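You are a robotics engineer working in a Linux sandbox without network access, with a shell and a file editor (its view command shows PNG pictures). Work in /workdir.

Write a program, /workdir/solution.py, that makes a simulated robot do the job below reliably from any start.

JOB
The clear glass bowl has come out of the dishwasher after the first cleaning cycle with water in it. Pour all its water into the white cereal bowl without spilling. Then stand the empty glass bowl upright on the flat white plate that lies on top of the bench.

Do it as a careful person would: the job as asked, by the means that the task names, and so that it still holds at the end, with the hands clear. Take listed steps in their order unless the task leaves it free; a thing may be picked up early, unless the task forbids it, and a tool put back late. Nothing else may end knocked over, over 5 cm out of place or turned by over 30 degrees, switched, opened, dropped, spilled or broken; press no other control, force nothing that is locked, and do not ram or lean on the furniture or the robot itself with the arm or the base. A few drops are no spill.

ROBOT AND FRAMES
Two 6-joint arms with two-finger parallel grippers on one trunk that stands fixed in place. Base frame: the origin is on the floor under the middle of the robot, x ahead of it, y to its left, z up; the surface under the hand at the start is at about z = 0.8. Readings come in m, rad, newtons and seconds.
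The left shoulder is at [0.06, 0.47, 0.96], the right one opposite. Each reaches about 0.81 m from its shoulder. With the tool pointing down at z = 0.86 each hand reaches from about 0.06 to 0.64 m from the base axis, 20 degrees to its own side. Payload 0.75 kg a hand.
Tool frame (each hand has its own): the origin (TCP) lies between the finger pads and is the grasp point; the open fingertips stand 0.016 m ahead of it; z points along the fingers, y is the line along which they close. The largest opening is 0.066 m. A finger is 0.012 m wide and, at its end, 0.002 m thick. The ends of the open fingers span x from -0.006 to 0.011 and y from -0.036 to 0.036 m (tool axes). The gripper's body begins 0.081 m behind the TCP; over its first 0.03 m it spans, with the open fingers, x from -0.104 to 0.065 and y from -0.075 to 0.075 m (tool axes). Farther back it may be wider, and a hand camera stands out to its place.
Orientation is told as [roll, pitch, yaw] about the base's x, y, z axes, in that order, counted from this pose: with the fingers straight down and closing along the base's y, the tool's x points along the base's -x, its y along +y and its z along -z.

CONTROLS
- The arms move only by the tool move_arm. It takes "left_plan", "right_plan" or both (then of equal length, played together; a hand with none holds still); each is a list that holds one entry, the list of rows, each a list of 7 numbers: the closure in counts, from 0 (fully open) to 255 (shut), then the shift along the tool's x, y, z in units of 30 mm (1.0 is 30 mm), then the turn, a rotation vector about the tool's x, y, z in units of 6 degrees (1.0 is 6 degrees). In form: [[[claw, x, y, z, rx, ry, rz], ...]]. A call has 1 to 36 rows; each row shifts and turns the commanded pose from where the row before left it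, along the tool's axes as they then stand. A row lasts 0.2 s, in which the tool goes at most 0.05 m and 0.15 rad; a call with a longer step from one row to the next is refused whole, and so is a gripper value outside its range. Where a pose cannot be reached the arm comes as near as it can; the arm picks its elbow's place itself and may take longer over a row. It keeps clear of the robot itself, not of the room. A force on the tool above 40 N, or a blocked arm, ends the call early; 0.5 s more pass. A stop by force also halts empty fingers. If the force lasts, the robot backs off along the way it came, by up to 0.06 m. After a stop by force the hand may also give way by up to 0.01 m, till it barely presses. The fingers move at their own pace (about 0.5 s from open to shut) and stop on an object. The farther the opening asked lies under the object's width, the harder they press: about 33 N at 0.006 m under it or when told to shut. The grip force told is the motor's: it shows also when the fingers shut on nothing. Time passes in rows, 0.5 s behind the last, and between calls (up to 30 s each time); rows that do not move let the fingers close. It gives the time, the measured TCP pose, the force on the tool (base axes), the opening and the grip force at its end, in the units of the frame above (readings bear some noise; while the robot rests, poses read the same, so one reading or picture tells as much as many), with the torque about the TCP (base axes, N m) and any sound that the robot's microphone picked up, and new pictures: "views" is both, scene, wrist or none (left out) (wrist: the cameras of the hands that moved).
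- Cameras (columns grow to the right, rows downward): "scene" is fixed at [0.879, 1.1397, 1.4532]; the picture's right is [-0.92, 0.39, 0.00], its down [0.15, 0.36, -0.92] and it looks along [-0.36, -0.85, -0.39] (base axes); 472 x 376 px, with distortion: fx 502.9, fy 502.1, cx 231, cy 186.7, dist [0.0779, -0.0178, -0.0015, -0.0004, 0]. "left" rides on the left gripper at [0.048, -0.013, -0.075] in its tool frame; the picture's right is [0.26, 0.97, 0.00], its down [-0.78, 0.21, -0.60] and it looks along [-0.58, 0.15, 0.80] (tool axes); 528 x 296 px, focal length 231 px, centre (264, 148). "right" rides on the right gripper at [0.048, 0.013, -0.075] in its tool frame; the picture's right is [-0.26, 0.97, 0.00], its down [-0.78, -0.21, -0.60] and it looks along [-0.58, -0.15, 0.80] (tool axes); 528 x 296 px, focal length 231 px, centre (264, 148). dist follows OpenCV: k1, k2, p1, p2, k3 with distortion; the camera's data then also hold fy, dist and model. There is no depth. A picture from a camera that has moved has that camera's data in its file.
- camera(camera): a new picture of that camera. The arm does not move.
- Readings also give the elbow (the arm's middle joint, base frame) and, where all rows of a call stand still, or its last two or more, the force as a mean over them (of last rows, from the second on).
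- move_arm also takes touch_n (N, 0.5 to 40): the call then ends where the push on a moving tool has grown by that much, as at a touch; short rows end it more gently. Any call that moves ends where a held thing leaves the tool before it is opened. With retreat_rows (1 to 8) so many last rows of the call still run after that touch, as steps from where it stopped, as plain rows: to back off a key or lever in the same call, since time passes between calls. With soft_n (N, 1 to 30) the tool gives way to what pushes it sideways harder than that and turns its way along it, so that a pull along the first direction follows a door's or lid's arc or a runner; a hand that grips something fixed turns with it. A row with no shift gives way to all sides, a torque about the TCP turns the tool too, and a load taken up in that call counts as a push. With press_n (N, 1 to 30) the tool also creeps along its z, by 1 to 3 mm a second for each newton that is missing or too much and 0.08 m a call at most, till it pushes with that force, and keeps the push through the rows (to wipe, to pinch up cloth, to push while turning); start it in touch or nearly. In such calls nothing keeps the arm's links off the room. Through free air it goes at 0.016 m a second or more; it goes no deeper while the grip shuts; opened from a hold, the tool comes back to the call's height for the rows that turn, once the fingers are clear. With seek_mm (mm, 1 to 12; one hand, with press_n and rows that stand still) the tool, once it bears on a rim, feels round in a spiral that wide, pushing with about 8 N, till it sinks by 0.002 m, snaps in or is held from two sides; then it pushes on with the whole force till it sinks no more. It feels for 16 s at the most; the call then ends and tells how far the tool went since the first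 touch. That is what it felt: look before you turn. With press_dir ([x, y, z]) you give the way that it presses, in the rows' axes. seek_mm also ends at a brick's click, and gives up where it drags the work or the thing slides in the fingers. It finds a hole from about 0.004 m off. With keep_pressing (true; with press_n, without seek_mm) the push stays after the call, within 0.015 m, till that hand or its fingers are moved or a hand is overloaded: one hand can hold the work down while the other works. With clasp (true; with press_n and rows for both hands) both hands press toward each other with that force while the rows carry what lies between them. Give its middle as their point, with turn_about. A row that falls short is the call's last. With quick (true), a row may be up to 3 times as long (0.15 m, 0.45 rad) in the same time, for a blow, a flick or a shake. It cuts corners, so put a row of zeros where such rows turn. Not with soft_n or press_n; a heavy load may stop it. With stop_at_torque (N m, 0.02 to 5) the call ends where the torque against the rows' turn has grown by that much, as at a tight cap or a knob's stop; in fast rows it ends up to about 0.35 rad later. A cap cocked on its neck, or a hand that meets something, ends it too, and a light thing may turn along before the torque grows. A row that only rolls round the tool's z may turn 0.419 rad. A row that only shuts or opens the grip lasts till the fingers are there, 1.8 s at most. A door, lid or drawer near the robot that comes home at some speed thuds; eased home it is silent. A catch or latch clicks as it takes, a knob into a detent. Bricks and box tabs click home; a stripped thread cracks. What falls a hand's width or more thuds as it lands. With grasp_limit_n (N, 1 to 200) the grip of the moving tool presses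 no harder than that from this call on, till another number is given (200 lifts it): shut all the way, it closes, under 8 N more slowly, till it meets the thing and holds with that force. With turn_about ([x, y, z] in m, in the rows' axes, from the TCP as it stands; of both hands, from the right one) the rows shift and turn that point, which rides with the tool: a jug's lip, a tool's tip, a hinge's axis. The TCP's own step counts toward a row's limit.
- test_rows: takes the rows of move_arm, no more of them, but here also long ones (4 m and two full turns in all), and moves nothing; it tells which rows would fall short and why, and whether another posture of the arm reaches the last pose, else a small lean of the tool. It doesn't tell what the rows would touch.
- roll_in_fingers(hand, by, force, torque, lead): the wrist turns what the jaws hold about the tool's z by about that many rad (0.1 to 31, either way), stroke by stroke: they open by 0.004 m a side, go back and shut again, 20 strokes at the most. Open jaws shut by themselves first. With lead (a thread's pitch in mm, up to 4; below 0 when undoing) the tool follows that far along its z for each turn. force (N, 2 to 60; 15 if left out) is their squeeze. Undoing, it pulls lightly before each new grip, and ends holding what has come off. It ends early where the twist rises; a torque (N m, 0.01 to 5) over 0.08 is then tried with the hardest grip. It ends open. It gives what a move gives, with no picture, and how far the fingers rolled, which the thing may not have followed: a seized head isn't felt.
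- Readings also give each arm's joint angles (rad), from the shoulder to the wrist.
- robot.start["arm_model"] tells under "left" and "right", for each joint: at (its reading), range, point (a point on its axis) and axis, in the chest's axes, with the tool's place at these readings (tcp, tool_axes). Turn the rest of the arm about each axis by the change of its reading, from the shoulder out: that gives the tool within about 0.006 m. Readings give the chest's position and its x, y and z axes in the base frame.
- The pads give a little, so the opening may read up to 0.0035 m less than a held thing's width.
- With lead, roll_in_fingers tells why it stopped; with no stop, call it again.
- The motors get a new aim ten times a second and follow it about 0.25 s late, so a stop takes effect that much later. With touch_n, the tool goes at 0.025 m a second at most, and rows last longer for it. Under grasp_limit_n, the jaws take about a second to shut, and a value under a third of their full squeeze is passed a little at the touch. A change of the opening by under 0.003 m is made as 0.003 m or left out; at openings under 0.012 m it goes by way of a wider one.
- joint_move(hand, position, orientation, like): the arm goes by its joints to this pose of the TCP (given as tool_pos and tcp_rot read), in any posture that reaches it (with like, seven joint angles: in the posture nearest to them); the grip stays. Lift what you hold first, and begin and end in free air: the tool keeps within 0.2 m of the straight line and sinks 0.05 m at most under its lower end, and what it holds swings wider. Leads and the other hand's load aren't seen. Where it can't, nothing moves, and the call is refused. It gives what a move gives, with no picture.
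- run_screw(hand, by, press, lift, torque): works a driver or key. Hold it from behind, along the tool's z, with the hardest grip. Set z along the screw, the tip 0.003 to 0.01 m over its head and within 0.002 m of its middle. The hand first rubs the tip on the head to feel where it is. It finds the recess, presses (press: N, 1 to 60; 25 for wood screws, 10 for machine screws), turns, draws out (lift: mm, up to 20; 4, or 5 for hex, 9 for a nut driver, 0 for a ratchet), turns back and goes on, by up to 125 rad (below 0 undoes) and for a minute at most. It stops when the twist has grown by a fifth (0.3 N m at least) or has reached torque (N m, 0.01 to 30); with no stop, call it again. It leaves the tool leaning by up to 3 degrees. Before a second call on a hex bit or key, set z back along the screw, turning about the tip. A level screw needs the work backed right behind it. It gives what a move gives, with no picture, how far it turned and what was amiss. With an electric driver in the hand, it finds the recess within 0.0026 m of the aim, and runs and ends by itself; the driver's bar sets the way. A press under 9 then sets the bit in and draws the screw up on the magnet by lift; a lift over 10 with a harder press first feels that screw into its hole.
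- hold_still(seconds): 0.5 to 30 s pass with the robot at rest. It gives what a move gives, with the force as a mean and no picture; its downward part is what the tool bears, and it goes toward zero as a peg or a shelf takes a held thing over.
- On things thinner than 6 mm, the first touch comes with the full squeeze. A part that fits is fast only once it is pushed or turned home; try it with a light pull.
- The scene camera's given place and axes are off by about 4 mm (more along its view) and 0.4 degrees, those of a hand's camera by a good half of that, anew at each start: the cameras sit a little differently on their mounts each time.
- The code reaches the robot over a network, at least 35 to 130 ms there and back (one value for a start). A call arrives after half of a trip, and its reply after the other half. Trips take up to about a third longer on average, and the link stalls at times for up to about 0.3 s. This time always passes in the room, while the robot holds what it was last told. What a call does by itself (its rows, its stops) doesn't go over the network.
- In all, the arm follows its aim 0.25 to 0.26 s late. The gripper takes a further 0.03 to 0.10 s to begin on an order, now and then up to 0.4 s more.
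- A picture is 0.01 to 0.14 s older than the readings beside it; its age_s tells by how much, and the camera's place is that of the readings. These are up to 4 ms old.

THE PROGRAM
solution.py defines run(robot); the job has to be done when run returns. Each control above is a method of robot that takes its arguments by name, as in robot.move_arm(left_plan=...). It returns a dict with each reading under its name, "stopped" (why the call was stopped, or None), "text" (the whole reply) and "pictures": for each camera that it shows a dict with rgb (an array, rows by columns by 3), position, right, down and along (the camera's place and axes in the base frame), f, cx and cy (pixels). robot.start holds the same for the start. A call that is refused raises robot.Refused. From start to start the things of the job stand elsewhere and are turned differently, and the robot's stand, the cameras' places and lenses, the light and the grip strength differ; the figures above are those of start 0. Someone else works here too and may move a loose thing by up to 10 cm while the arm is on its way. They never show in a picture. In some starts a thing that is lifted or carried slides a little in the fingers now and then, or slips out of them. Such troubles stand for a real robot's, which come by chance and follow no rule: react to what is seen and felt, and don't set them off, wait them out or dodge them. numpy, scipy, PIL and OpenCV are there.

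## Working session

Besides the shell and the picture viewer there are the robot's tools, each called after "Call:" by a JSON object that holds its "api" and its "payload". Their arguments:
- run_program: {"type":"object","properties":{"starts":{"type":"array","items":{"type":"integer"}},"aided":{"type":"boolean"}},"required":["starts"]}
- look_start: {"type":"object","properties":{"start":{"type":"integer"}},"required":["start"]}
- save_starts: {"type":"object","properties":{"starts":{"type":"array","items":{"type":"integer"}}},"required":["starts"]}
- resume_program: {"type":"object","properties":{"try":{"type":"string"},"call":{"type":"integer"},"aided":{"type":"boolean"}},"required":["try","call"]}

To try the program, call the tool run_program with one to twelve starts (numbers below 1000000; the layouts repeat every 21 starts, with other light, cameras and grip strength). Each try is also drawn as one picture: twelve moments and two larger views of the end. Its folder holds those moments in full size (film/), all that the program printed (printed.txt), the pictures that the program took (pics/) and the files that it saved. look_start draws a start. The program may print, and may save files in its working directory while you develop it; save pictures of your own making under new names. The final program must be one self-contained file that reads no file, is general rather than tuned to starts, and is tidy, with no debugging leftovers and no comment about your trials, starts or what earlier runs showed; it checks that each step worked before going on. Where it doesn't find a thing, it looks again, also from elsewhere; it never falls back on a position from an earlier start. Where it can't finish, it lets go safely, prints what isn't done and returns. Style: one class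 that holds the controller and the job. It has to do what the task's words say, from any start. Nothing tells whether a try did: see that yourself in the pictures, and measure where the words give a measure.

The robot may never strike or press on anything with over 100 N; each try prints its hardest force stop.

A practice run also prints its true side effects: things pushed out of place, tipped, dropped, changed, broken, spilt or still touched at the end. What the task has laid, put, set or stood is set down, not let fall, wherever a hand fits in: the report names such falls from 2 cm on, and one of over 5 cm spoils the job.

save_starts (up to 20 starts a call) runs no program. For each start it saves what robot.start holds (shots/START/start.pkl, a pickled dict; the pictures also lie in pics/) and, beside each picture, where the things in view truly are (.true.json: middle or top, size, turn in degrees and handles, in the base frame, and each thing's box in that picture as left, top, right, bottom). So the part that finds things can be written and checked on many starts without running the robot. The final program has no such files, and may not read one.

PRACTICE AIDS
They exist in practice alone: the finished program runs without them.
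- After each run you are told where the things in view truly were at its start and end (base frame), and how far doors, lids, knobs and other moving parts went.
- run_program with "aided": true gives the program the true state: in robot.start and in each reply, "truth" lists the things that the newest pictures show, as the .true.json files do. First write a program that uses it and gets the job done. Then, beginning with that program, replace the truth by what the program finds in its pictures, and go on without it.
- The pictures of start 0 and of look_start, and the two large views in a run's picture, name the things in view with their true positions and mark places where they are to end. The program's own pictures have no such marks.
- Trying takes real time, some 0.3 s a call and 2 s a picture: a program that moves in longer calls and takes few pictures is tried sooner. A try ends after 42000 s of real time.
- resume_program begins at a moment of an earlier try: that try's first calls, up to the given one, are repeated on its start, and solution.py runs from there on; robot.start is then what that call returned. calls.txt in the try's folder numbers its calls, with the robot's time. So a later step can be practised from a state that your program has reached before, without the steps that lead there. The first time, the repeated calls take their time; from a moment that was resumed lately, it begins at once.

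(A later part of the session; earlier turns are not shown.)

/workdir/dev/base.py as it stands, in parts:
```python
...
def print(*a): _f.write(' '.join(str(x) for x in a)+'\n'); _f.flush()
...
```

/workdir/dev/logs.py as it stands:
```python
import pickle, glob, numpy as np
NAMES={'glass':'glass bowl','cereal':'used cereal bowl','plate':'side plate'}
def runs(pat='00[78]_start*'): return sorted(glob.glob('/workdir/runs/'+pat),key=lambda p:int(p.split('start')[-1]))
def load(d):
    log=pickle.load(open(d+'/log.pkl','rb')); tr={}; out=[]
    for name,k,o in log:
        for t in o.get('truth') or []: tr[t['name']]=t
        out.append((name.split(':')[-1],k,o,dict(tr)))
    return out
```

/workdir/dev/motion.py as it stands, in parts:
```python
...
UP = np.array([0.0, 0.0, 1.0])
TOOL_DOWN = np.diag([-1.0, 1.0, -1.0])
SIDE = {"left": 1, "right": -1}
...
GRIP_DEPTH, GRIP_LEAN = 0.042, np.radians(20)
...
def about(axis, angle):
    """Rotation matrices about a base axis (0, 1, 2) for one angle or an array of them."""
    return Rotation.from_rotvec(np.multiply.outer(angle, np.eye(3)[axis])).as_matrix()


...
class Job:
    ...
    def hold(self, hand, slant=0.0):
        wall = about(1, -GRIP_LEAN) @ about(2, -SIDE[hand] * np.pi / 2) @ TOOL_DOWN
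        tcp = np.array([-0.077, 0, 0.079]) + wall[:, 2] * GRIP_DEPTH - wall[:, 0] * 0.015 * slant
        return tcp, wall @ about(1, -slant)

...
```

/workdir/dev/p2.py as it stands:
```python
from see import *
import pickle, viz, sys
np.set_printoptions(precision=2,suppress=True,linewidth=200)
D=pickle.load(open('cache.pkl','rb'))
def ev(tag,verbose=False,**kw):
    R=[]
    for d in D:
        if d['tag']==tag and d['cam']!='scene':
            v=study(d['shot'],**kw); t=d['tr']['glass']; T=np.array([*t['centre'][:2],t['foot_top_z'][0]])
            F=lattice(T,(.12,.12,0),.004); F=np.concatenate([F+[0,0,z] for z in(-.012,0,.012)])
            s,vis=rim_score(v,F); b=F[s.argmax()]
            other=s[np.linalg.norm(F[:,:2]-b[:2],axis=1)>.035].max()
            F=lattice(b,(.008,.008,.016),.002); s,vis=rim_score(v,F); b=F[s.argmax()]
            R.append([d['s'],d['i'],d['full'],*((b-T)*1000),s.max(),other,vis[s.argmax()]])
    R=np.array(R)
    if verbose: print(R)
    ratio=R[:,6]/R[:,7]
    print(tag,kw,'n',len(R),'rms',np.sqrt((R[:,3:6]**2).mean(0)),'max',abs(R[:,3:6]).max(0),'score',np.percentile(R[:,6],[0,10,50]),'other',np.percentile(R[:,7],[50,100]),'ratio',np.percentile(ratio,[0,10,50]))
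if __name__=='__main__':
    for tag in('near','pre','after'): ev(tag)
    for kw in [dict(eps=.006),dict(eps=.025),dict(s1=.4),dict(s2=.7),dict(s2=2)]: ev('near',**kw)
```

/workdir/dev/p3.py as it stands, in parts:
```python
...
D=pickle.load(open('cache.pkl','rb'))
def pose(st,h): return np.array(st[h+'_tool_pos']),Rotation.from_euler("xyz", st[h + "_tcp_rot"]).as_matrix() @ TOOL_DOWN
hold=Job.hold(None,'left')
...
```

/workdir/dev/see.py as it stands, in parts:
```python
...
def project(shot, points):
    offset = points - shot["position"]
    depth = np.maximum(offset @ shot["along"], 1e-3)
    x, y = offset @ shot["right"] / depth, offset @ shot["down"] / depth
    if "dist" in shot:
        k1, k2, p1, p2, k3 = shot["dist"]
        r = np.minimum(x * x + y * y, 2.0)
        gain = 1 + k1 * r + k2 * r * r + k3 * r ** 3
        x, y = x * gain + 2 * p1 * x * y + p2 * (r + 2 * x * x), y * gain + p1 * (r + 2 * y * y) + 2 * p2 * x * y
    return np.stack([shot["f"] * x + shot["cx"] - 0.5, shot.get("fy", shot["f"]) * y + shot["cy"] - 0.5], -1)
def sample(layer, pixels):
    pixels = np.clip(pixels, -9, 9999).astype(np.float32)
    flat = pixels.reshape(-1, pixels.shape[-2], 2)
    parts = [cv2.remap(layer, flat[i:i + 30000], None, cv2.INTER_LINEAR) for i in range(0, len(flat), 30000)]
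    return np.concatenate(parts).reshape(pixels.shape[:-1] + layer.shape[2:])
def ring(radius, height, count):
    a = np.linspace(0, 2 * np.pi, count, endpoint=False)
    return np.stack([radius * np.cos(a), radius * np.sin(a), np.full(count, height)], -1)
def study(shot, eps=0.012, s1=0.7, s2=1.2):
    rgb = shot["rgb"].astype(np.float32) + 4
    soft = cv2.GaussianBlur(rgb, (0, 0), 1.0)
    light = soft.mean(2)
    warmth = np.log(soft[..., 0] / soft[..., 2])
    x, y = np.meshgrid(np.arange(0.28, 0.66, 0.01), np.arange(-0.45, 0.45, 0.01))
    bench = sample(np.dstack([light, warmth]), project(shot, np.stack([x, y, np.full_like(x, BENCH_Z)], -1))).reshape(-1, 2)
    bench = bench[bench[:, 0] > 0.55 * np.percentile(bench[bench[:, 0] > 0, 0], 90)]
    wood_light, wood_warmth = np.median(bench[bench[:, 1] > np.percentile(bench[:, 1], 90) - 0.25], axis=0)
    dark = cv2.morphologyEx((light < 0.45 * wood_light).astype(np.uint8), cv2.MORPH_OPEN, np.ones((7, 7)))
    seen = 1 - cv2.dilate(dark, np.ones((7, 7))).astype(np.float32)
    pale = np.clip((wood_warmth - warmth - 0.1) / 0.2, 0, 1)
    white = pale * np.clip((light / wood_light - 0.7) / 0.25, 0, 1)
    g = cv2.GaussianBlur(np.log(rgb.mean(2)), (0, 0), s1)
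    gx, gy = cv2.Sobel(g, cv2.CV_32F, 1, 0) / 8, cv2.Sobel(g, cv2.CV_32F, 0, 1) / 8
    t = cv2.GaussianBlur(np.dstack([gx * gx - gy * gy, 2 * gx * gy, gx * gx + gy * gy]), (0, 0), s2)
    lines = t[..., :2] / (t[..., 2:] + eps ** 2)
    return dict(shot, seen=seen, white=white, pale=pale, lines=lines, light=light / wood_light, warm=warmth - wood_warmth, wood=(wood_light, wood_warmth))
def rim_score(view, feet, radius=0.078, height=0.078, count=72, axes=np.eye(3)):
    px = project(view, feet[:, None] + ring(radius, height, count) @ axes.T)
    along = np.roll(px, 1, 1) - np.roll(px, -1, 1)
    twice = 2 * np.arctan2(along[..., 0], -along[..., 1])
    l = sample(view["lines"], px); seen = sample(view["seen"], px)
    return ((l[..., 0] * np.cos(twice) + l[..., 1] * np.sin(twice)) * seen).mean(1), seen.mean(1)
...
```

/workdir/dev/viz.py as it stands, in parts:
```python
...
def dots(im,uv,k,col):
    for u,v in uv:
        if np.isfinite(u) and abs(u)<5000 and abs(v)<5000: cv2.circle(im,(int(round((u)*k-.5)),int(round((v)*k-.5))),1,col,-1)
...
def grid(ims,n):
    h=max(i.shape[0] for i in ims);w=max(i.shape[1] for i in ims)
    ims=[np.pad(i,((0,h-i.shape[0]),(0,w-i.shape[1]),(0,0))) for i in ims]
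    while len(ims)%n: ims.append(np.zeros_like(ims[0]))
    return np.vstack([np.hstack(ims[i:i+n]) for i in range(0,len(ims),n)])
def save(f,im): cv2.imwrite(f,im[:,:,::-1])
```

```bash
cd /workdir/dev && cat >> see.py <<'E'
RIM={'glass':(.075,.078),'cereal':(.075,.067),'plate':(.1,.019)}
def band(view, layer, feet, radius, height, count=48):
    px = project(view, feet[:, None] + ring(radius, height, count))
    return sample(view[layer], px), sample(view['seen'], px)
def white_score(view, name, feet, margin):
    r, z = RIM[name]
    a, sa = band(view, 'white', feet, r - margin, z); b, sb = band(view, 'white', feet, r + margin, z)
    return (a * (1 - b) * sa * sb).mean(1), (sa*sb).mean(1)
E
cat > p5.py <<'E'
from see import *
from scipy import ndimage
import pickle, viz
np.set_printoptions(precision=2,suppress=True,linewidth=200)
D=pickle.load(open('cache.pkl','rb'))
print({(d['cam'],'dist' in d['shot'],d['shot'].get('model'),d['shot']['rgb'].shape) for d in D}, np.percentile([d['shot']['f'] for d in D if d['cam']!='scene'],[0,50,100]))
xs,ys=np.arange(.2,.7,.01),np.arange(-.52,.521,.01)
F=np.stack([*np.meshgrid(xs,ys,indexing='ij'),np.full((len(xs),len(ys)),.8)],-1).reshape(-1,3)
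for s in sorted({d['s'] for d in D}):
    ds=[d for d in D if d['s']==s and (d['tag']=='scan' or d['tag']=='start' and d['cam']=='scene')]
    V=[study(d['shot'],s2=.7) for d in ds]; tr=ds[-1]['tr']; T={k:np.array(t['centre'][:2]) for k,t in tr.items()}
    line=f'{s:2d}'
    for n in ('plate','cereal','glass'):
        num=den=0
        for v in V:
            if n=='glass':
                v['water']=v['pale']*(v['light']>.45)
                a,sa=band(v,'water',F,.03,.02); b,sb=band(v,'pale',F,.075,.02); vis=(sa*sb).mean(1); sc=(a*(1-b)*sa*sb).mean(1)
                sc=sc*np.all([np.linalg.norm(F[:,:2]-T[m],axis=1)>RIM[m][0]+.03 for m in('plate','cereal')],0)
            else: sc,vis=white_score(v,n,F,.012)
            sc=ndimage.maximum_filter(sc.reshape(len(xs),-1),5).ravel(); num=num+sc; den=den+vis
        S=ndimage.uniform_filter((num/(den+1)).reshape(len(xs),-1),3).ravel()
        b=F[S.argmax(),:2]; at=lambda m:S[np.linalg.norm(F[:,:2]-T[m],axis=1)<.05].max()
        rest=S[np.all([np.linalg.norm(F[:,:2]-T[m],axis=1)>.07 for m in T],0)].max()
        line+=f" | {n} err {np.linalg.norm(b-T[n])*1000:3.0f} P {at('plate'):.2f} C {at('cereal'):.2f} G {at('glass'):.2f} rest {rest:.2f}"
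    print(line)
E
time python p5.py
```

```text
{('left', False, None, (296, 528, 3)), ('right', False, None, (296, 528, 3)), ('scene', True, 'radial', (376, 472, 3))} [231.3 231.3 231.3]
 0 | plate err  17 P 0.72 C 0.27 G 0.11 rest 0.26 | cereal err  13 P 0.39 C 0.67 G 0.16 rest 0.32 | glass err 507 P 0.00 C 0.00 G 0.35 rest 0.66
 1 | plate err  14 P 0.70 C 0.32 G 0.10 rest 0.30 | cereal err  13 P 0.38 C 0.57 G 0.15 rest 0.35 | glass err 399 P 0.00 C 0.00 G 0.32 rest 0.48
 2 | plate err  14 P 0.76 C 0.33 G 0.07 rest 0.26 | cereal err   5 P 0.49 C 0.63 G 0.10 rest 0.44 | glass err 612 P 0.00 C 0.00 G 0.31 rest 0.58
 3 | plate err  10 P 0.67 C 0.25 G 0.05 rest 0.28 | cereal err  13 P 0.34 C 0.59 G 0.09 rest 0.29 | glass err 608 P 0.00 C 0.00 G 0.21 rest 0.59
 4 | plate err  25 P 0.71 C 0.23 G 0.12 rest 0.30 | cereal err  14 P 0.43 C 0.70 G 0.14 rest 0.37 | glass err  76 P 0.00 C 0.00 G 0.33 rest 0.37
 5 | plate err  14 P 0.72 C 0.25 G 0.04 rest 0.22 | cereal err  14 P 0.40 C 0.61 G 0.06 rest 0.22 | glass err 501 P 0.00 C 0.00 G 0.22 rest 0.62
 6 | plate err  14 P 0.64 C 0.25 G 0.21 rest 0.30 | cereal err  20 P 0.35 C 0.59 G 0.18 rest 0.31 | glass err 483 P 0.00 C 0.00 G 0.36 rest 0.50
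 7 | plate err   9 P 0.62 C 0.26 G 0.03 rest 0.31 | cereal err  23 P 0.37 C 0.42 G 0.04 rest 0.31 | glass err 580 P 0.00 C 0.00 G 0.14 rest 0.53
 8 | plate err   2 P 0.75 C 0.36 G 0.05 rest 0.37 | cereal err  14 P 0.36 C 0.68 G 0.08 rest 0.26 | glass err 218 P 0.00 C 0.00 G 0.29 rest 0.75
 9 | plate err  13 P 0.73 C 0.32 G 0.08 rest 0.26 | cereal err  27 P 0.44 C 0.64 G 0.09 rest 0.36 | glass err 507 P 0.00 C 0.00 G 0.31 rest 0.54
10 | plate err  23 P 0.69 C 0.29 G 0.10 rest 0.30 | cereal err  12 P 0.35 C 0.66 G 0.13 rest 0.28 | glass err  18 P 0.00 C 0.00 G 0.31 rest 0.30
11 | plate err  13 P 0.73 C 0.22 G 0.06 rest 0.24 | cereal err   9 P 0.34 C 0.61 G 0.08 rest 0.32 | glass err 349 P 0.00 C 0.00 G 0.23 rest 0.73
12 | plate err   3 P 0.74 C 0.24 G 0.13 rest 0.21 | cereal err  13 P 0.34 C 0.67 G 0.12 rest 0.29 | glass err 450 P 0.00 C 0.00 G 0.38 rest 0.61
13 | plate err  19 P 0.70 C 0.23 G 0.09 rest 0.26 | cereal err   6 P 0.44 C 0.62 G 0.09 rest 0.42 | glass err 558 P 0.00 C 0.00 G 0.31 rest 0.55
14 | plate err  11 P 0.60 C 0.24 G 0.08 rest 0.29 | cereal err   7 P 0.30 C 0.64 G 0.11 rest 0.35 | glass err 292 P 0.00 C 0.00 G 0.24 rest 0.58
16 | plate err  11 P 0.68 C 0.20 G 0.04 rest 0.23 | cereal err  24 P 0.45 C 0.52 G 0.04 rest 0.36 | glass err 524 P 0.00 C 0.00 G 0.19 rest 0.56
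18 | plate err   5 P 0.71 C 0.25 G 0.08 rest 0.20 | cereal err  13 P 0.37 C 0.61 G 0.21 rest 0.31 | glass err 184 P 0.00 C 0.00 G 0.36 rest 0.77
20 | plate err  24 P 0.64 C 0.33 G 0.05 rest 0.31 | cereal err   8 P 0.39 C 0.69 G 0.07 rest 0.26 | glass err  13 P 0.00 C 0.00 G 0.27 rest 0.26
real	0m5.509s
user	0m5.684s
sys	0m0.702s
```

```bash
cd /workdir/dev && python - <<'E'
s=open('see.py').read()
s=s.replace("def study(shot, eps=0.012, s1=0.7, s2=1.2):","def study(shot, eps=0.012, s1=0.7, s2=0.7):")
s=s.replace("""    return dict(shot, seen=seen,""","""    china = cv2.morphologyEx((white > 0.85).astype(np.uint8), cv2.MORPH_CLOSE, np.ones((5, 5)))
    china = cv2.morphologyEx(china, cv2.MORPH_OPEN, np.ones((15, 15)))
    lines *= 1 - cv2.morphologyEx(china, cv2.MORPH_GRADIENT, np.ones((11, 11)))[..., None]
    water = pale * (1 - cv2.dilate(china, np.ones((11, 11)))) * seen
    return dict(shot, water=water, china=china, seen=seen,""").replace("radius=0.078, height=0.078","radius=0.075, height=0.078")
open('see.py','w').write(s)
E
cat > p6.py <<'E'
from see import *
from scipy import ndimage
import pickle, viz
np.set_printoptions(precision=2,suppress=True,linewidth=200)
D=pickle.load(open('cache.pkl','rb'))
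xs,ys=np.arange(.26,.66,.005),np.arange(-.45,.451,.005)
F=np.stack([*np.meshgrid(xs,ys,indexing='ij'),np.full((len(xs),len(ys)),.8)],-1).reshape(-1,3)
for s in sorted({d['s'] for d in D}):
    ds=[d for d in D if d['s']==s and d['tag']=='scan']
    V=[study(d['shot']) for d in ds]; tr=ds[-1]['tr']; T={k:np.array(t['centre'][:2]) for k,t in tr.items()}
    line=f'{s:2d}'; free=np.all([np.linalg.norm(F[:,:2]-T[m],axis=1)>RIM[m][0]+.05 for m in('plate','cereal')],0)
    parts=[]
    for v in V:
        a,sa=band(v,'water',F,.028,.02,16); b,sb=band(v,'pale',F,.075,.02,16)
        parts.append((rim_score(v,F,count=48),(a*(1-b)*sb).mean(1)))
    for wr,ww in((1,0),(0,1),(1,1)):
        num=den=0
        for (r,vis),w in parts:
            num=num+ndimage.maximum_filter((wr*r+ww*w).reshape(len(xs),-1),9).ravel(); den=den+vis
        S=ndimage.uniform_filter((num/(den+1)).reshape(len(xs),-1),5).ravel()*free
        b=F[S.argmax(),:2]; dist=np.linalg.norm(F[:,:2]-T['glass'],axis=1)
        line+=f" | err {np.linalg.norm(b-T['glass'])*1000:3.0f} G {S[dist<.05].max():.2f} rest {S[dist>.08].max():.2f}"
    print(line)
E
time python p6.py; python p2.py | head -3
```

```text
 0 | err   5 G 0.45 rest 0.29 | err 526 G 0.44 rest 0.64 | err   6 G 0.80 rest 0.79
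 1 | err   5 G 0.41 rest 0.26 | err  26 G 0.38 rest 0.34 | err  10 G 0.68 rest 0.41
 2 | err  13 G 0.43 rest 0.29 | err  38 G 0.37 rest 0.32 | err  33 G 0.67 rest 0.39
 3 | err  18 G 0.44 rest 0.28 | err 244 G 0.18 rest 0.27 | err  10 G 0.52 rest 0.35
 4 | err  19 G 0.38 rest 0.30 | err  29 G 0.35 rest 0.18 | err  19 G 0.62 rest 0.33
 5 | err  14 G 0.38 rest 0.27 | err   4 G 0.27 rest 0.17 | err  14 G 0.51 rest 0.32
 6 | err  20 G 0.37 rest 0.31 | err 338 G 0.34 rest 0.47 | err  30 G 0.52 rest 0.50
 7 | err  14 G 0.34 rest 0.32 | err 484 G 0.17 rest 0.45 | err 468 G 0.43 rest 0.55
 8 | err  11 G 0.43 rest 0.29 | err 243 G 0.26 rest 0.33 | err   7 G 0.56 rest 0.41
 9 | err   6 G 0.43 rest 0.34 | err 490 G 0.33 rest 0.52 | err 490 G 0.58 rest 0.65
10 | err  30 G 0.36 rest 0.28 | err  22 G 0.37 rest 0.26 | err  12 G 0.65 rest 0.36
11 | err  21 G 0.38 rest 0.25 | err 486 G 0.20 rest 0.65 | err 488 G 0.51 rest 0.79
12 | err  13 G 0.50 rest 0.29 | err  24 G 0.44 rest 0.30 | err  13 G 0.86 rest 0.38
13 | err  30 G 0.41 rest 0.28 | err 532 G 0.23 rest 0.34 | err 532 G 0.50 rest 0.52
14 | err  40 G 0.38 rest 0.29 | err 502 G 0.21 rest 0.41 | err  52 G 0.49 rest 0.49
16 | err  49 G 0.39 rest 0.29 | err 496 G 0.26 rest 0.34 | err  39 G 0.54 rest 0.47
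18 | err  14 G 0.48 rest 0.28 | err  11 G 0.35 rest 0.27 | err  11 G 0.63 rest 0.35
20 | err   6 G 0.44 rest 0.27 | err  28 G 0.30 rest 0.10 | err  19 G 0.59 rest 0.27
near {} n 43 rms [6.6  6.1  8.62] max [18. 18. 28.] score [0.35 0.47 0.58] other [0.29 0.38] ratio [1.23 1.51 2.  ]
pre {} n 43 rms [40.64 27.71 13.31] max [128.  90.  28.] score [0.39 0.44 0.48] other [0.33 0.44] ratio [1.04 1.19 1.45]
after {} n 34 rms [ 6.54  6.33 10.47] max [16. 18. 28.] score [0.51 0.53 0.62] other [0.31 0.38] ratio [1.6  1.72 2.04]
real	0m5.644s
user	0m5.732s
sys	0m0.576s
```

```bash
cd /workdir/dev && python - <<'E'
s=open('see.py').read()
s=s.replace("s1=0.7, s2=0.7):","s1=0.7, s2=0.7, sub=12):")
s=s.replace("""    water = pale *""","""    if sub:
        usual = cv2.GaussianBlur(np.dstack([lines * seen[..., None], seen]), (0, 0), sub)
        lines = lines - usual[..., :2] / (usual[..., 2:] + 1e-3)
    water = pale *""")
open('see.py','w').write(s)
s=open('p6.py').read()
s=s.replace("for wr,ww in((1,0),(0,1),(1,1)):","for wr,ww in((1,0),(1,.3)):").replace("study(d['shot'])","study(d['shot'],sub=int(sys.argv[1]))").replace("import pickle,","import sys, pickle,")
s=s.replace("    print(line)","").replace("        line+=","        RR.setdefault(ww,[]).append(S[dist<.05].max()/S[dist>.08].max())\n        line+=").replace("for s in sorted","RR={}\nfor s in sorted")+"\nfor k in RR: print(sys.argv[1],k,np.sort(RR[k]))"
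open('p6.py','w').write(s)
E
for k in 0 6 12 25; do python p6.py $k; done; python -c "
from p2 import *
for sub in (6,12,25):
  for t in ('near','pre'): ev(t,sub=sub)"
```

```text
0 0 [1.07 1.18 1.26 1.27 1.3  1.31 1.36 1.42 1.46 1.47 1.48 1.5  1.54 1.54 1.57 1.63 1.68 1.73]
0 0.3 [1.13 1.14 1.3  1.36 1.38 1.45 1.46 1.48 1.55 1.55 1.56 1.6  1.62 1.67 1.78 1.84 1.88 2.04]
6 0 [0.92 1.07 1.09 1.11 1.11 1.14 1.14 1.15 1.17 1.28 1.29 1.32 1.37 1.37 1.38 1.51 1.6  1.62]
6 0.3 [0.84 0.86 0.98 0.98 1.01 1.05 1.25 1.25 1.29 1.33 1.34 1.35 1.38 1.45 1.47 1.67 1.71 1.94]
12 0 [1.05 1.25 1.28 1.3  1.34 1.4  1.42 1.44 1.46 1.46 1.58 1.59 1.65 1.65 1.66 1.77 1.78 1.93]
12 0.3 [0.97 1.08 1.14 1.16 1.24 1.25 1.39 1.43 1.47 1.56 1.59 1.59 1.59 1.65 1.68 1.69 1.93 2.17]
25 0 [1.21 1.27 1.51 1.55 1.55 1.55 1.57 1.58 1.61 1.72 1.77 1.82 1.86 1.86 1.86 1.87 1.94 2.36]
25 0.3 [1.11 1.19 1.29 1.37 1.38 1.42 1.47 1.51 1.68 1.69 1.7  1.77 1.81 1.86 1.97 2.   2.05 2.38]
near {'sub': 6} n 43 rms [22.81 33.49  7.8 ] max [116. 116.  20.] score [0.14 0.16 0.2 ] other [0.14 0.17] ratio [1.05 1.18 1.46]
pre {'sub': 6} n 43 rms [50.04 70.88 11.94] max [120. 126.  28.] score [0.1  0.13 0.15] other [0.12 0.15] ratio [1.01 1.09 1.25]
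near {'sub': 12} n 43 rms [10.02 26.85  8.78] max [ 36. 116.  28.] score [0.21 0.23 0.32] other [0.18 0.24] ratio [1.08 1.23 1.73]
pre {'sub': 12} n 43 rms [41.46 57.99 11.98] max [120. 128.  28.] score [0.16 0.18 0.23] other [0.16 0.2 ] ratio [1.04 1.11 1.37]
near {'sub': 25} n 43 rms [ 7.07 16.46  8.69] max [ 18. 100.  28.] score [0.26 0.33 0.43] other [0.21 0.31] ratio [1.13 1.38 2.04]
pre {'sub': 25} n 43 rms [20.16 31.94 13.87] max [116. 128.  28.] score [0.22 0.26 0.31] other [0.19 0.25] ratio [1.11 1.29 1.6 ]
```

```bash
cd /workdir/dev && python -c "
from logs import *
np.set_printoptions(precision=3,suppress=True)
for d in ['007_start0','008_start9','008_start14','008_start18']:
    L=load('/workdir/runs/'+d); on=False; print(d)
    for t,k,o,tr in L:
        if t=='look_plate': on=True
        if on and t in('look_plate','near','pre','down'): 
            g=np.array(tr['glass bowl']['centre']); print('  ',t,o['time_s'],g,tr['glass bowl']['yaw'],'tcp',np.array(o['right_tool_pos']),round(np.linalg.norm(g-o['right_tool_pos']),3))
        if on and t=='down': break
"; grep -h "GLASS" ../runs/008_start14/out.txt | tail -5
```

```text
007_start0
   look_plate 53.9 [0.516 0.003 0.84 ] -6.0 tcp [ 0.408 -0.259  1.034] 0.344
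   near 58.1 [0.516 0.003 0.84 ] -6.0 tcp [ 0.493 -0.049  0.986] 0.157
   pre 59.5 [0.461 0.034 0.84 ] -5.0 tcp [ 0.433 -0.023  0.908] 0.093
   near 60.9 [0.461 0.034 0.84 ] -5.0 tcp [ 0.407 -0.022  0.962] 0.145
   pre 62.3 [0.461 0.034 0.84 ] -5.0 tcp [0.365 0.021 0.933] 0.134
   down 63.6 [0.461 0.034 0.84 ] -5.0 tcp [0.372 0.023 0.91 ] 0.113
008_start9
   look_plate 53.7 [ 0.43  -0.027  0.84 ] -111.0 tcp [ 0.336 -0.292  1.038] 0.344
   near 56.7 [ 0.43  -0.027  0.84 ] -111.0 tcp [ 0.377 -0.072  0.984] 0.16
   pre 58.1 [ 0.467 -0.031  0.84 ] -110.0 tcp [ 0.336 -0.026  0.927] 0.158
   near 59.5 [ 0.497 -0.035  0.84 ] -110.0 tcp [ 0.408 -0.064  0.964] 0.155
   pre 60.9 [ 0.497 -0.035  0.84 ] -110.0 tcp [ 0.372 -0.035  0.931] 0.155
   near 62.3 [ 0.497 -0.035  0.84 ] -110.0 tcp [ 0.442 -0.062  0.984] 0.157
   pre 63.5 [ 0.497 -0.035  0.84 ] -110.0 tcp [ 0.409 -0.035  0.932] 0.128
   down 64.4 [ 0.497 -0.035  0.84 ] -110.0 tcp [ 0.409 -0.033  0.913] 0.114
008_start14
   look_plate 53.5 [0.415 0.061 0.84 ] -82.0 tcp [ 0.448 -0.177  1.033] 0.308
   near 56.5 [0.415 0.061 0.84 ] -82.0 tcp [0.368 0.005 0.979] 0.157
   pre 57.9 [0.496 0.046 0.84 ] -82.0 tcp [0.33  0.04  0.923] 0.186
   near 60.0 [0.512 0.044 0.84 ] -82.0 tcp [ 0.475 -0.018  0.978] 0.155
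   pre 61.4 [0.512 0.044 0.84 ] -82.0 tcp [ 0.413 -0.003  0.9  ] 0.125
   near 63.2 [0.512 0.044 0.84 ] -82.0 tcp [ 0.473 -0.008  0.979] 0.153
   pre 64.6 [0.512 0.044 0.84 ] -82.0 tcp [ 0.429 -0.005  0.899] 0.113
   down 65.4 [0.512 0.044 0.84 ] -82.0 tcp [0.433 0.001 0.901] 0.109
008_start18
   look_plate 53.5 [ 0.421 -0.051  0.84 ] 134.0 tcp [ 0.373 -0.355  1.038] 0.366
   near 56.9 [ 0.421 -0.051  0.84 ] 134.0 tcp [ 0.365 -0.102  0.985] 0.164
   pre 58.3 [ 0.472 -0.044  0.84 ] 134.0 tcp [ 0.327 -0.052  0.928] 0.17
   near 59.7 [ 0.515 -0.039  0.84 ] 134.0 tcp [ 0.427 -0.088  0.986] 0.177
   pre 61.2 [ 0.515 -0.039  0.84 ] 134.0 tcp [ 0.381 -0.053  0.932] 0.163
   near 62.6 [ 0.515 -0.039  0.84 ] 134.0 tcp [ 0.457 -0.071  0.986] 0.16
   pre 64.0 [ 0.515 -0.039  0.84 ] 134.0 tcp [ 0.425 -0.035  0.932] 0.129
   down 65.4 [ 0.515 -0.039  0.84 ] 134.0 tcp [ 0.428 -0.034  0.912] 0.114
GLASS lift right t 70.8 [0.516, 0.03, 0.856] tilt 4 tool [ 12. -59.  21.] w 0.0037 33.0 err [ -4.  -6. -32.]
GLASS lift right t 70.8 [0.516, 0.03, 0.856] tilt 4 tool [ 12. -59.  21.] w 0.0037 33.0 err [ -4.  -6. -32.]
GLASS carry2 right t 73.8 [0.528, -0.159, 0.863] tilt 4 tool [  7. -60.  28.] w 0.0037 32.5 err [ -4.  -3. -30.]
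GLASS lower right t 76.2 [0.532, -0.155, 0.847] tilt 2 tool [ 10. -61.  25.] w 0.0037 33.1 err [ 1.  3. 11.]
GLASS away right t 79.7 [0.532, -0.154, 0.846] tilt 0 tool [  1. -62. 109.] w 0.0377 0.0 err [  3.  -3. -26.]
```

```bash
cd /workdir/dev && cat > p7.py <<'E'
from see import *
import pickle, viz, sys
np.set_printoptions(precision=2,suppress=True,linewidth=200)
D=pickle.load(open('cache.pkl','rb'))
def pose(st,h): return np.array(st[h+'_tool_pos']),Rotation.from_euler("xyz", st[h + "_tcp_rot"]).as_matrix() @ TOOL_DOWN
def lines_of(shot,s1,s2,eps):
    g = cv2.GaussianBlur(np.log(shot['rgb'].mean(2).astype(np.float32)+20), (0, 0), s1)
    gx, gy = cv2.Sobel(g, cv2.CV_32F, 1, 0) / 8, cv2.Sobel(g, cv2.CV_32F, 0, 1) / 8
    t = cv2.GaussianBlur(np.dstack([gx * gx - gy * gy, 2 * gx * gy, gx * gx + gy * gy]), (0, 0), s2)
    return t[..., :2] / (t[..., 2:] + eps ** 2)
def fit(d,s1=.7,s2=2.5,eps=.02,R=.077,span=(-25,75),pen=.002):
    h=d['cam']; hold=Job.hold(None,h); p,A=pose(d['state'],h); B=A@hold[1].T; foot=p-B@hold[0]
    L=lines_of(d['shot'],s1,s2,eps)
    G=np.stack(np.meshgrid(np.arange(-.012,.055,.0015),np.radians(np.arange(-24,25,3)),np.radians(np.arange(-12,37,4)),indexing='ij'),-1).reshape(-1,3)
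    a=np.radians(np.linspace(*span,36)); arc=np.stack([-R*np.cos(a),-SIDE[h]*-R*np.sin(a),np.full(36,.078)],-1)
    if (A.T@B@(arc[-1]-arc[0]))[0]<0: arc[:,1]*=-1
    down=about(1,-GRIP_LEAN)@-UP; normal=about(1,-GRIP_LEAN)@[1,0,0]
    turn=(Rotation.from_rotvec(G[:,1:2]*normal)*Rotation.from_rotvec(G[:,2:3]*[0,1,0])).as_matrix()
    pivot=np.array([-R,0,.078])
    P=(arc-pivot)@np.swapaxes(turn,1,2)+pivot+G[:,None,:1]*down
    px=project(d['shot'],foot+P@B.T); al=np.gradient(px,axis=1); tw=2*np.arctan2(al[...,0],-al[...,1]); l=sample(L,px)
    s=(l[...,0]*np.cos(tw)+l[...,1]*np.sin(tw)).mean(1)
    i=(s-pen*np.degrees(abs(G[:,1])+abs(G[:,2]))).argmax()
    tz=(A.T@(np.array(d['tr']['glass']['centre'])-p))[2]
    return G[i,0]*1000,*np.degrees(G[i,1:]),s[i],tz*1000,px[i]
if __name__=='__main__':
  ims=[]
  for s in sorted({d['s'] for d in D}):
    for h in ('left','right'):
        row=[]
        for d in D:
            if d['s']==s and d['cam']==h and d['tag'] in('shut','lift','stage','tilt','pour','back','carry2'):
                r=fit(d); row.append('%s %3.0f/%2.0f(%3.0f,%3.0f) %.2f'%(d['tag'][:2],r[0],r[4]-21,r[1],r[2],r[3]))
                if s in(7,14,5) and d['tag'] in('lift','stage','carry2'): im=d['shot']['rgb'].copy(); viz.dots(im,r[5]+.5,1,(255,0,0)); ims.append(im)
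        if s<9: print(s,h[0],' | '.join(row))
  viz.save('o.png',viz.grid(ims,3))
E
time python p7.py
```

```text
0 l sh  -2/-1(  0,  4) 0.62 | li  -2/-1(  0,  4) 0.61 | st  12/ 4(-12,  0) 0.68 | ti   9/ 4( -3,  0) 0.56 | po   4/ 5(  0,  4) 0.62 | ba   6/ 3(  0,  0) 0.58 | ca   4/ 8( -3, -4) 0.62
0 r sh  -3/-2(  0,  0) 0.55 | li  -3/-1(  0,  0) 0.56 | ca  -0/-3( -3,  0) 0.57
1 l sh   4/ 1(  6,  0) 0.54 | li  -2/ 3(  0, -4) 0.59 | st  -0/ 4(  0,  0) 0.59 | ti  -2/-11(  0,  0) 0.60 | po  -2/-23(  0,  0) 0.55 | ba  -0/ 4(  0,  0) 0.60 | ca  -2/ 2(  0,  0) 0.60
1 r sh   4/-2( -6,  0) 0.56 | li   4/-1( -6,  0) 0.55 | ca   1/-0( -3,  0) 0.59
2 l sh   7/-6(  0,  0) 0.61 | li   7/-6(  0,  0) 0.59 | st   7/-7(  0,  0) 0.61 | ti   9/-6(  0,  0) 0.58 | po   7/-3(  0,  0) 0.61 | ba   7/-7(  0,  0) 0.60 | ca   6/-6(  0,  0) 0.59
2 r sh  -0/-2(  0, -4) 0.53 | li  -0/-2( -3,  0) 0.53 | ca  -0/-3( -6,  4) 0.49
3 l sh  -6/-2(  0,  4) 0.55 | li  -3/-2( -3,  0) 0.55 | st  -5/-0(  0,  0) 0.54 | ti  -5/ 2(  0,  0) 0.55 | po  -3/ 0(  3,  4) 0.57 | ba  -2/ 0(  3,  0) 0.55 | ca  -3/-0(  3,  0) 0.58
3 r sh  37/-2( 24,  8) 0.65 | li  37/-3( 24,  8) 0.63 | ca  31/ 4( 24,  0) 0.52
4 l sh   3/-3(  0,-12) 0.56 | li  -0/-3(  3,  0) 0.56 | st  54/-1(-24,  8) 0.65 | ti  -3/-2(  3,  0) 0.57 | po  -0/-5(  0,  0) 0.53 | ba  54/-1(-24,  8) 0.65 | ca  -2/-4(  3,  0) 0.57
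4 r sh  37/-2( 24,  8) 0.58 | li  37/-2( 24, 12) 0.56 | ca -12/-5( 24,  0) 0.47
5 l sh   1/-2(  0,  4) 0.61 | li   3/-2( -3,  0) 0.60 | st  -0/-6( -3,  0) 0.61 | ti   1/-5(  0,  0) 0.60 | po   4/-4( -3,  0) 0.55 | ba   7/-4( -6,  0) 0.65 | ca   9/-2(-24,  0) 0.70
5 r sh  -2/ 3(  0, -4) 0.53 | li   4/ 7( -3,  0) 0.52 | ca   3/ 8( -3,  0) 0.55
6 l sh  54/-0(  0, 36) 0.55 | li  46/ 0( 21,  0) 0.53 | st  34/-2(-18,  0) 0.50 | ti  39/-7(-24,  0) 0.55 | po  -6/-6(  0,  0) 0.52 | ba  -8/-4(  0,  4) 0.52 | ca  -6/-1(  0,  0) 0.48
6 r sh  54/ 0( 24, 16) 0.65 | li  52/ 2( 24, 20) 0.65 | ca   6/ 6(  0, -4) 0.57
7 l sh   6/ 3(  6,  0) 0.61 | li   4/ 4(  3,  0) 0.59 | st  28/27(-24,  0) 0.70
7 r 
8 l sh   3/-1(  0, -4) 0.58 | li   9/10( -3, -4) 0.63 | st   7/10(  0,  8) 0.62 | ti   9/ 5(  0,  4) 0.61 | po   9/ 1( -3,  0) 0.63 | ba  12/13( -3,  0) 0.63 | ca  16/15(  0,  0) 0.61
8 r sh  -2/-1( -3,  4) 0.59 | li  33/ 1( 24, 24) 0.65 | ca  33/ 1( 24, 20) 0.63
real	0m8.201s
user	0m8.370s
sys	0m0.297s
```

View /workdir/dev/o.png

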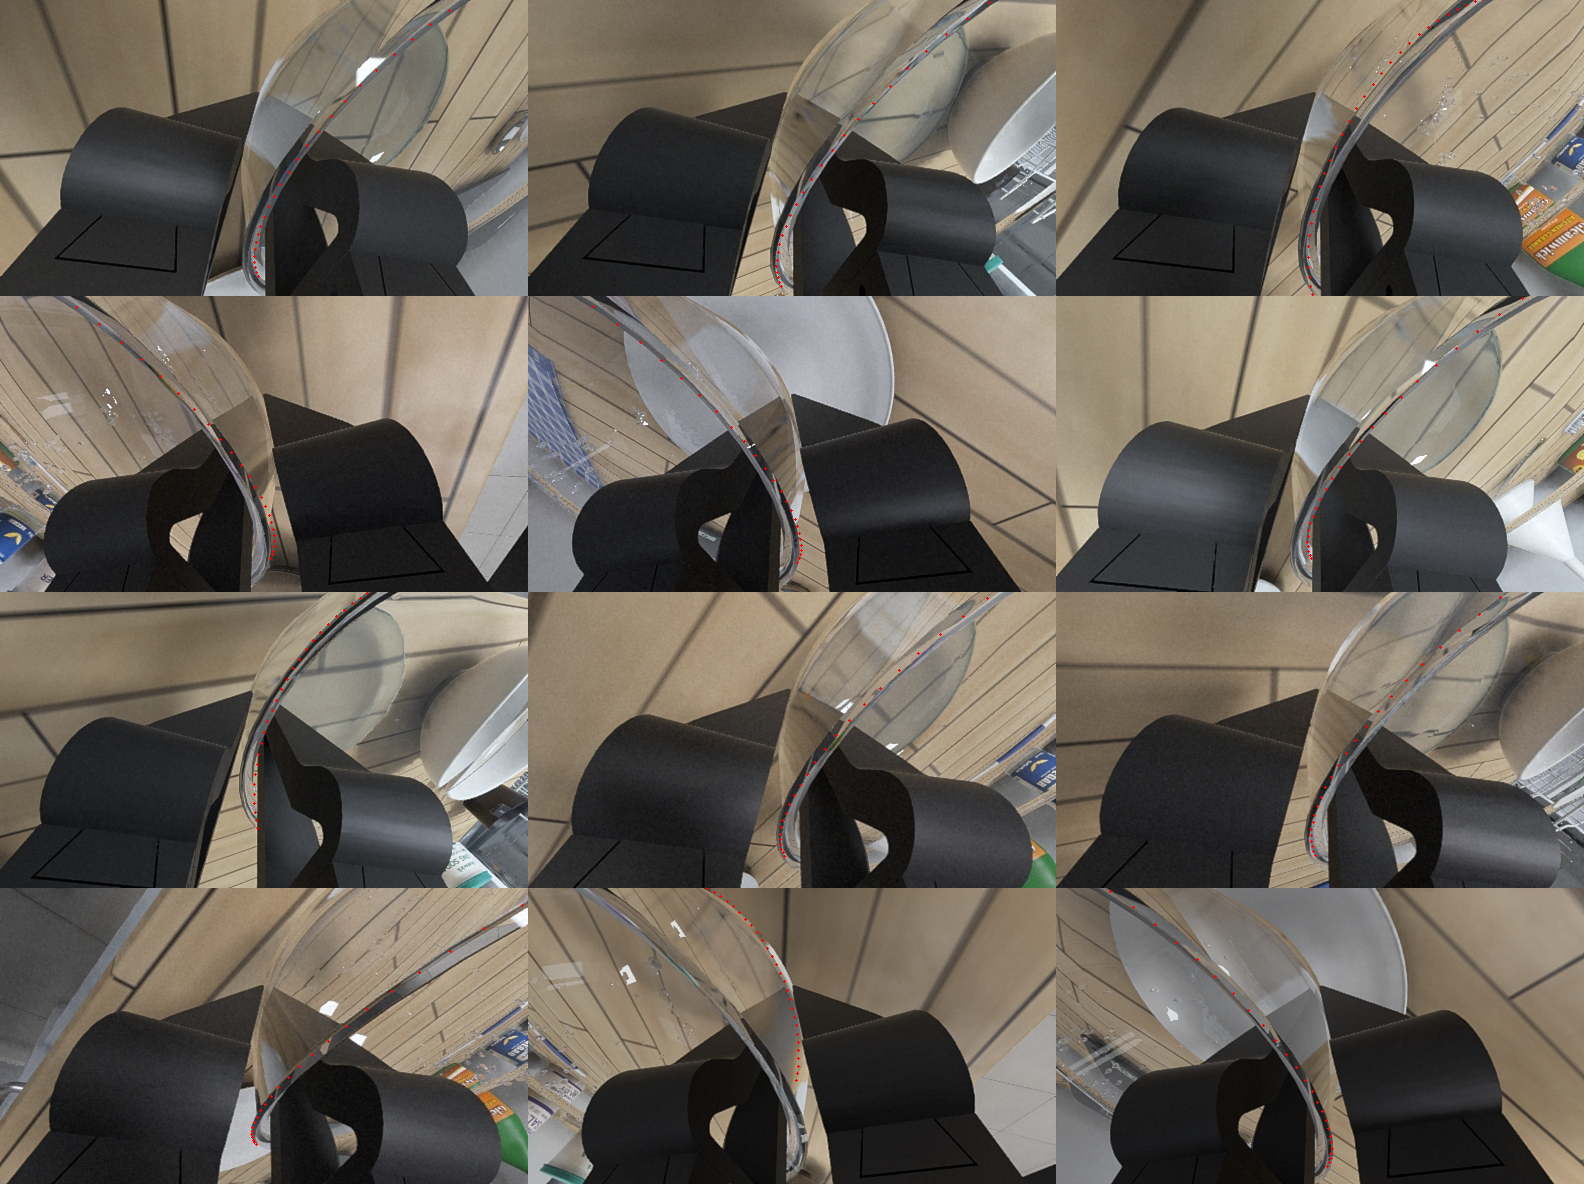

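```bash
cd /workdir/dev && cat >> see.py <<'E'
def search(score, low, high, count=4000, rounds=5):
    """The parameters between low and high with the best score, by sampling ever closer round the best ones."""
    rng = np.random.default_rng(0)
    low, high = np.asarray(low, float), np.asarray(high, float)
    trials, spread = rng.uniform(low, high, (count, len(low))), (high - low) * count ** (-1 / len(low))
    for _ in range(rounds):
        best = trials[np.argsort(score(trials))[-20:]]
        trials = np.clip(np.concatenate([best, np.repeat(best, 30, 0) + rng.normal(0, spread, (600, len(low)))]), low, high)
        spread = spread * 0.6
    scores = score(trials)
    return trials[scores.argmax()], scores.max()
E
cat > p7.py <<'E'
from see import *
import pickle, viz, sys
np.set_printoptions(precision=2,suppress=True,linewidth=200)
D=pickle.load(open('cache.pkl','rb'))
def pose(st,h): return np.array(st[h+'_tool_pos']),Rotation.from_euler("xyz", st[h + "_tcp_rot"]).as_matrix() @ TOOL_DOWN
def lines_of(shot,s1,s2,eps):
    g = cv2.GaussianBlur(np.log(shot['rgb'].mean(2).astype(np.float32)+20), (0, 0), s1)
    gx, gy = cv2.Sobel(g, cv2.CV_32F, 1, 0) / 8, cv2.Sobel(g, cv2.CV_32F, 0, 1) / 8
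    t = cv2.GaussianBlur(np.dstack([gx * gx - gy * gy, 2 * gx * gy, gx * gx + gy * gy]), (0, 0), s2)
    return t[..., :2] / (t[..., 2:] + eps ** 2)
def fit(d,s1=.7,s2=1.5,eps=.02,R=.077,span=(-45,70),pen=.003,bead=.0015,mode='min'):
    h=d['cam']; hold=Job.hold(None,h); p,A=pose(d['state'],h); B=A@hold[1].T; foot=p-B@hold[0]
    L=lines_of(d['shot'],s1,s2,eps)
    a=np.radians(np.linspace(*span,40)); arc=np.stack([-R*np.cos(a),SIDE[h]*R*np.sin(a),np.full(40,.078)],-1)
    wall=about(1,-GRIP_LEAN); pivot=np.array([-R,0,.078])
    def pix(G):
        turn=Rotation.from_rotvec(G[:,1:2]*wall[:,0]+G[:,2:3]*wall[:,1]).as_matrix()
        P=foot+((arc-pivot)@np.swapaxes(turn,1,2)+pivot-G[:,None,:1]*wall[:,2]+G[:,None,3:]*wall[:,0])@B.T
        return project(d['shot'],P),(P-d['shot']['position'])@d['shot']['along']
    def score(G):
        px,z=pix(G); al=np.gradient(px,axis=1); n=np.arctan2(al[...,0],-al[...,1]); off=np.stack([np.cos(n),np.sin(n)],-1)*(bead*231/z)[...,None]
        r=[(sample(L,px+k*off)*np.stack([np.cos(2*n),np.sin(2*n)],-1)).sum(-1) for k in(-1,1)]
        return (np.minimum(*r) if mode=='min' else (r[0]+r[1])/2).mean(1)-pen*np.degrees(abs(G[:,1])+abs(G[:,2]))
    g,s=search(score,[-.012,-.5,-.15,-.004],[.055,.5,.6,.004],6000)
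    tz=(A.T@(np.array(d['tr']['glass']['centre'])-p))[2]
    return g[0]*1000,*np.degrees(g[1:3]),s,tz*1000,pix(g[None])[0][0],g[3]*1000
def ev(show=False,**kw):
  ims=[]; E=[]
  for s in sorted({d['s'] for d in D}):
    for h in ('left','right'):
        row=[]
        for d in D:
            if d['s']==s and d['cam']==h and d['tag'] in('shut','lift','stage','tilt','carry2'):
                r=fit(d,**kw); row.append('%s %3.0f/%2.0f(%3.0f,%3.0f) %.2f'%(d['tag'][:2],r[0],r[4]-21,r[1],r[2],r[3])); E.append([r[0]-r[4]+21,r[1],r[2],r[3],r[6]])
                if abs(E[-1][0])>14 or abs(r[1])>12 or r[2]>12: im=d['shot']['rgb'].copy(); viz.dots(im,r[5]+.5,1,(255,0,0)); cv2.putText(im,f"{s} {row[-1]}",(5,280),0,.6,(255,255,0),1); ims.append(im)
        if show: print(s,h[0],' | '.join(row))
  E=np.array(E); print(kw,len(E),'bad',(abs(E[:,0])>14).sum(),'med',np.median(E,0),'mad',np.median(abs(E-np.median(E,0)),0),'min score',E[:,3].min())
  if ims: viz.save('o.png',viz.grid(ims[:12],3))
if __name__=='__main__':
    for kw in [dict(),dict(mode='sum'),dict(bead=.002),dict(bead=.001),dict(s2=2.5),dict(eps=.01)]: ev(**kw)
E
time python p7.py
```

```text
{} 139 bad 59 med [11.76 -0.01 -1.97  0.45  3.17] mad [7.86 2.31 2.07 0.03 0.83] min score 0.2819920280878562
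{'mode': 'sum'} 139 bad 60 med [11.41  0.02 -1.06  0.52  2.35] mad [7.43 2.27 1.54 0.03 1.49] min score 0.3856749316663789
{'bead': 0.002} 139 bad 72 med [14.16  0.09 -1.78  0.39  2.51] mad [8.59 2.85 1.99 0.04 1.48] min score 0.21385078562797083
{'bead': 0.001} 139 bad 45 med [10.41  0.28 -0.54  0.48  1.57] mad [7.07 2.02 1.17 0.03 1.98] min score 0.3742476473135812
{'s2': 2.5} 139 bad 70 med [14.28  0.09 -2.08  0.46  3.24] mad [8.78 2.95 2.06 0.03 0.76] min score 0.30175391546770075
{'eps': 0.01} 139 bad 72 med [14.42  0.19 -2.01  0.49  2.52] mad [9.76 3.07 2.07 0.03 1.47] min score 0.35117420643940817
real	0m59.832s
user	0m56.418s
sys	0m5.543s
```

```bash
cd /workdir/dev && sed -i 's/def fit(d,/def fit(d,lat=0.0,/; s/\[-.012,-.5,-.15,-.004\],\[.055,.5,.6,.004\],6000/[-.012,-.5,-.15,lat],[.055,.5,.6,lat],5000/' p7.py && python -c "
from p7 import *
for kw in [dict(lat=-.001),dict(lat=0),dict(lat=.001),dict(lat=0,bead=.001),dict(lat=0,bead=.001,span=(-35,80)),dict(lat=0,bead=0,s2=2.5),dict(lat=0,bead=.001,s2=1)]: ev(**kw)
ev(lat=0,bead=.001)"
```

```text
{'lat': -0.001} 139 bad 67 med [12.79  0.29 -0.18  0.37 -1.  ] mad [15.11  4.06  1.5   0.05  0.  ] min score 0.1611005654262694
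{'lat': 0} 139 bad 58 med [ 9.72  0.67 -0.14  0.38  0.  ] mad [8.8  3.41 1.58 0.05 0.  ] min score 0.19232890043853762
{'lat': 0.001} 139 bad 46 med [ 8.78  1.12 -1.8   0.4   1.  ] mad [7.31 3.12 2.35 0.05 0.  ] min score 0.21216516405474375
{'lat': 0, 'bead': 0.001} 139 bad 54 med [ 9.27  0.21 -0.14  0.43  0.  ] mad [7.68 3.29 1.33 0.04 0.  ] min score 0.25325146624583394
{'lat': 0, 'bead': 0.001, 'span': (-35, 80)} 139 bad 45 med [ 8.48  0.22 -0.08  0.45  0.  ] mad [6.89 2.4  0.83 0.05 0.  ] min score 0.24099733113793387
{'lat': 0, 'bead': 0, 's2': 2.5} 139 bad 52 med [ 8.48  1.12 -0.02  0.53  0.  ] mad [7.85 3.19 0.52 0.03 0.  ] min score 0.4108137749687637
{'lat': 0, 'bead': 0.001, 's2': 1} 139 bad 50 med [ 8.66 -0.01 -0.17  0.42  0.  ] mad [7.34 3.03 1.89 0.04 0.  ] min score 0.2070545795466548
{'lat': 0, 'bead': 0.001} 139 bad 54 med [ 9.27  0.21 -0.14  0.43  0.  ] mad [7.68 3.29 1.33 0.04 0.  ] min score 0.25325146624583394
```

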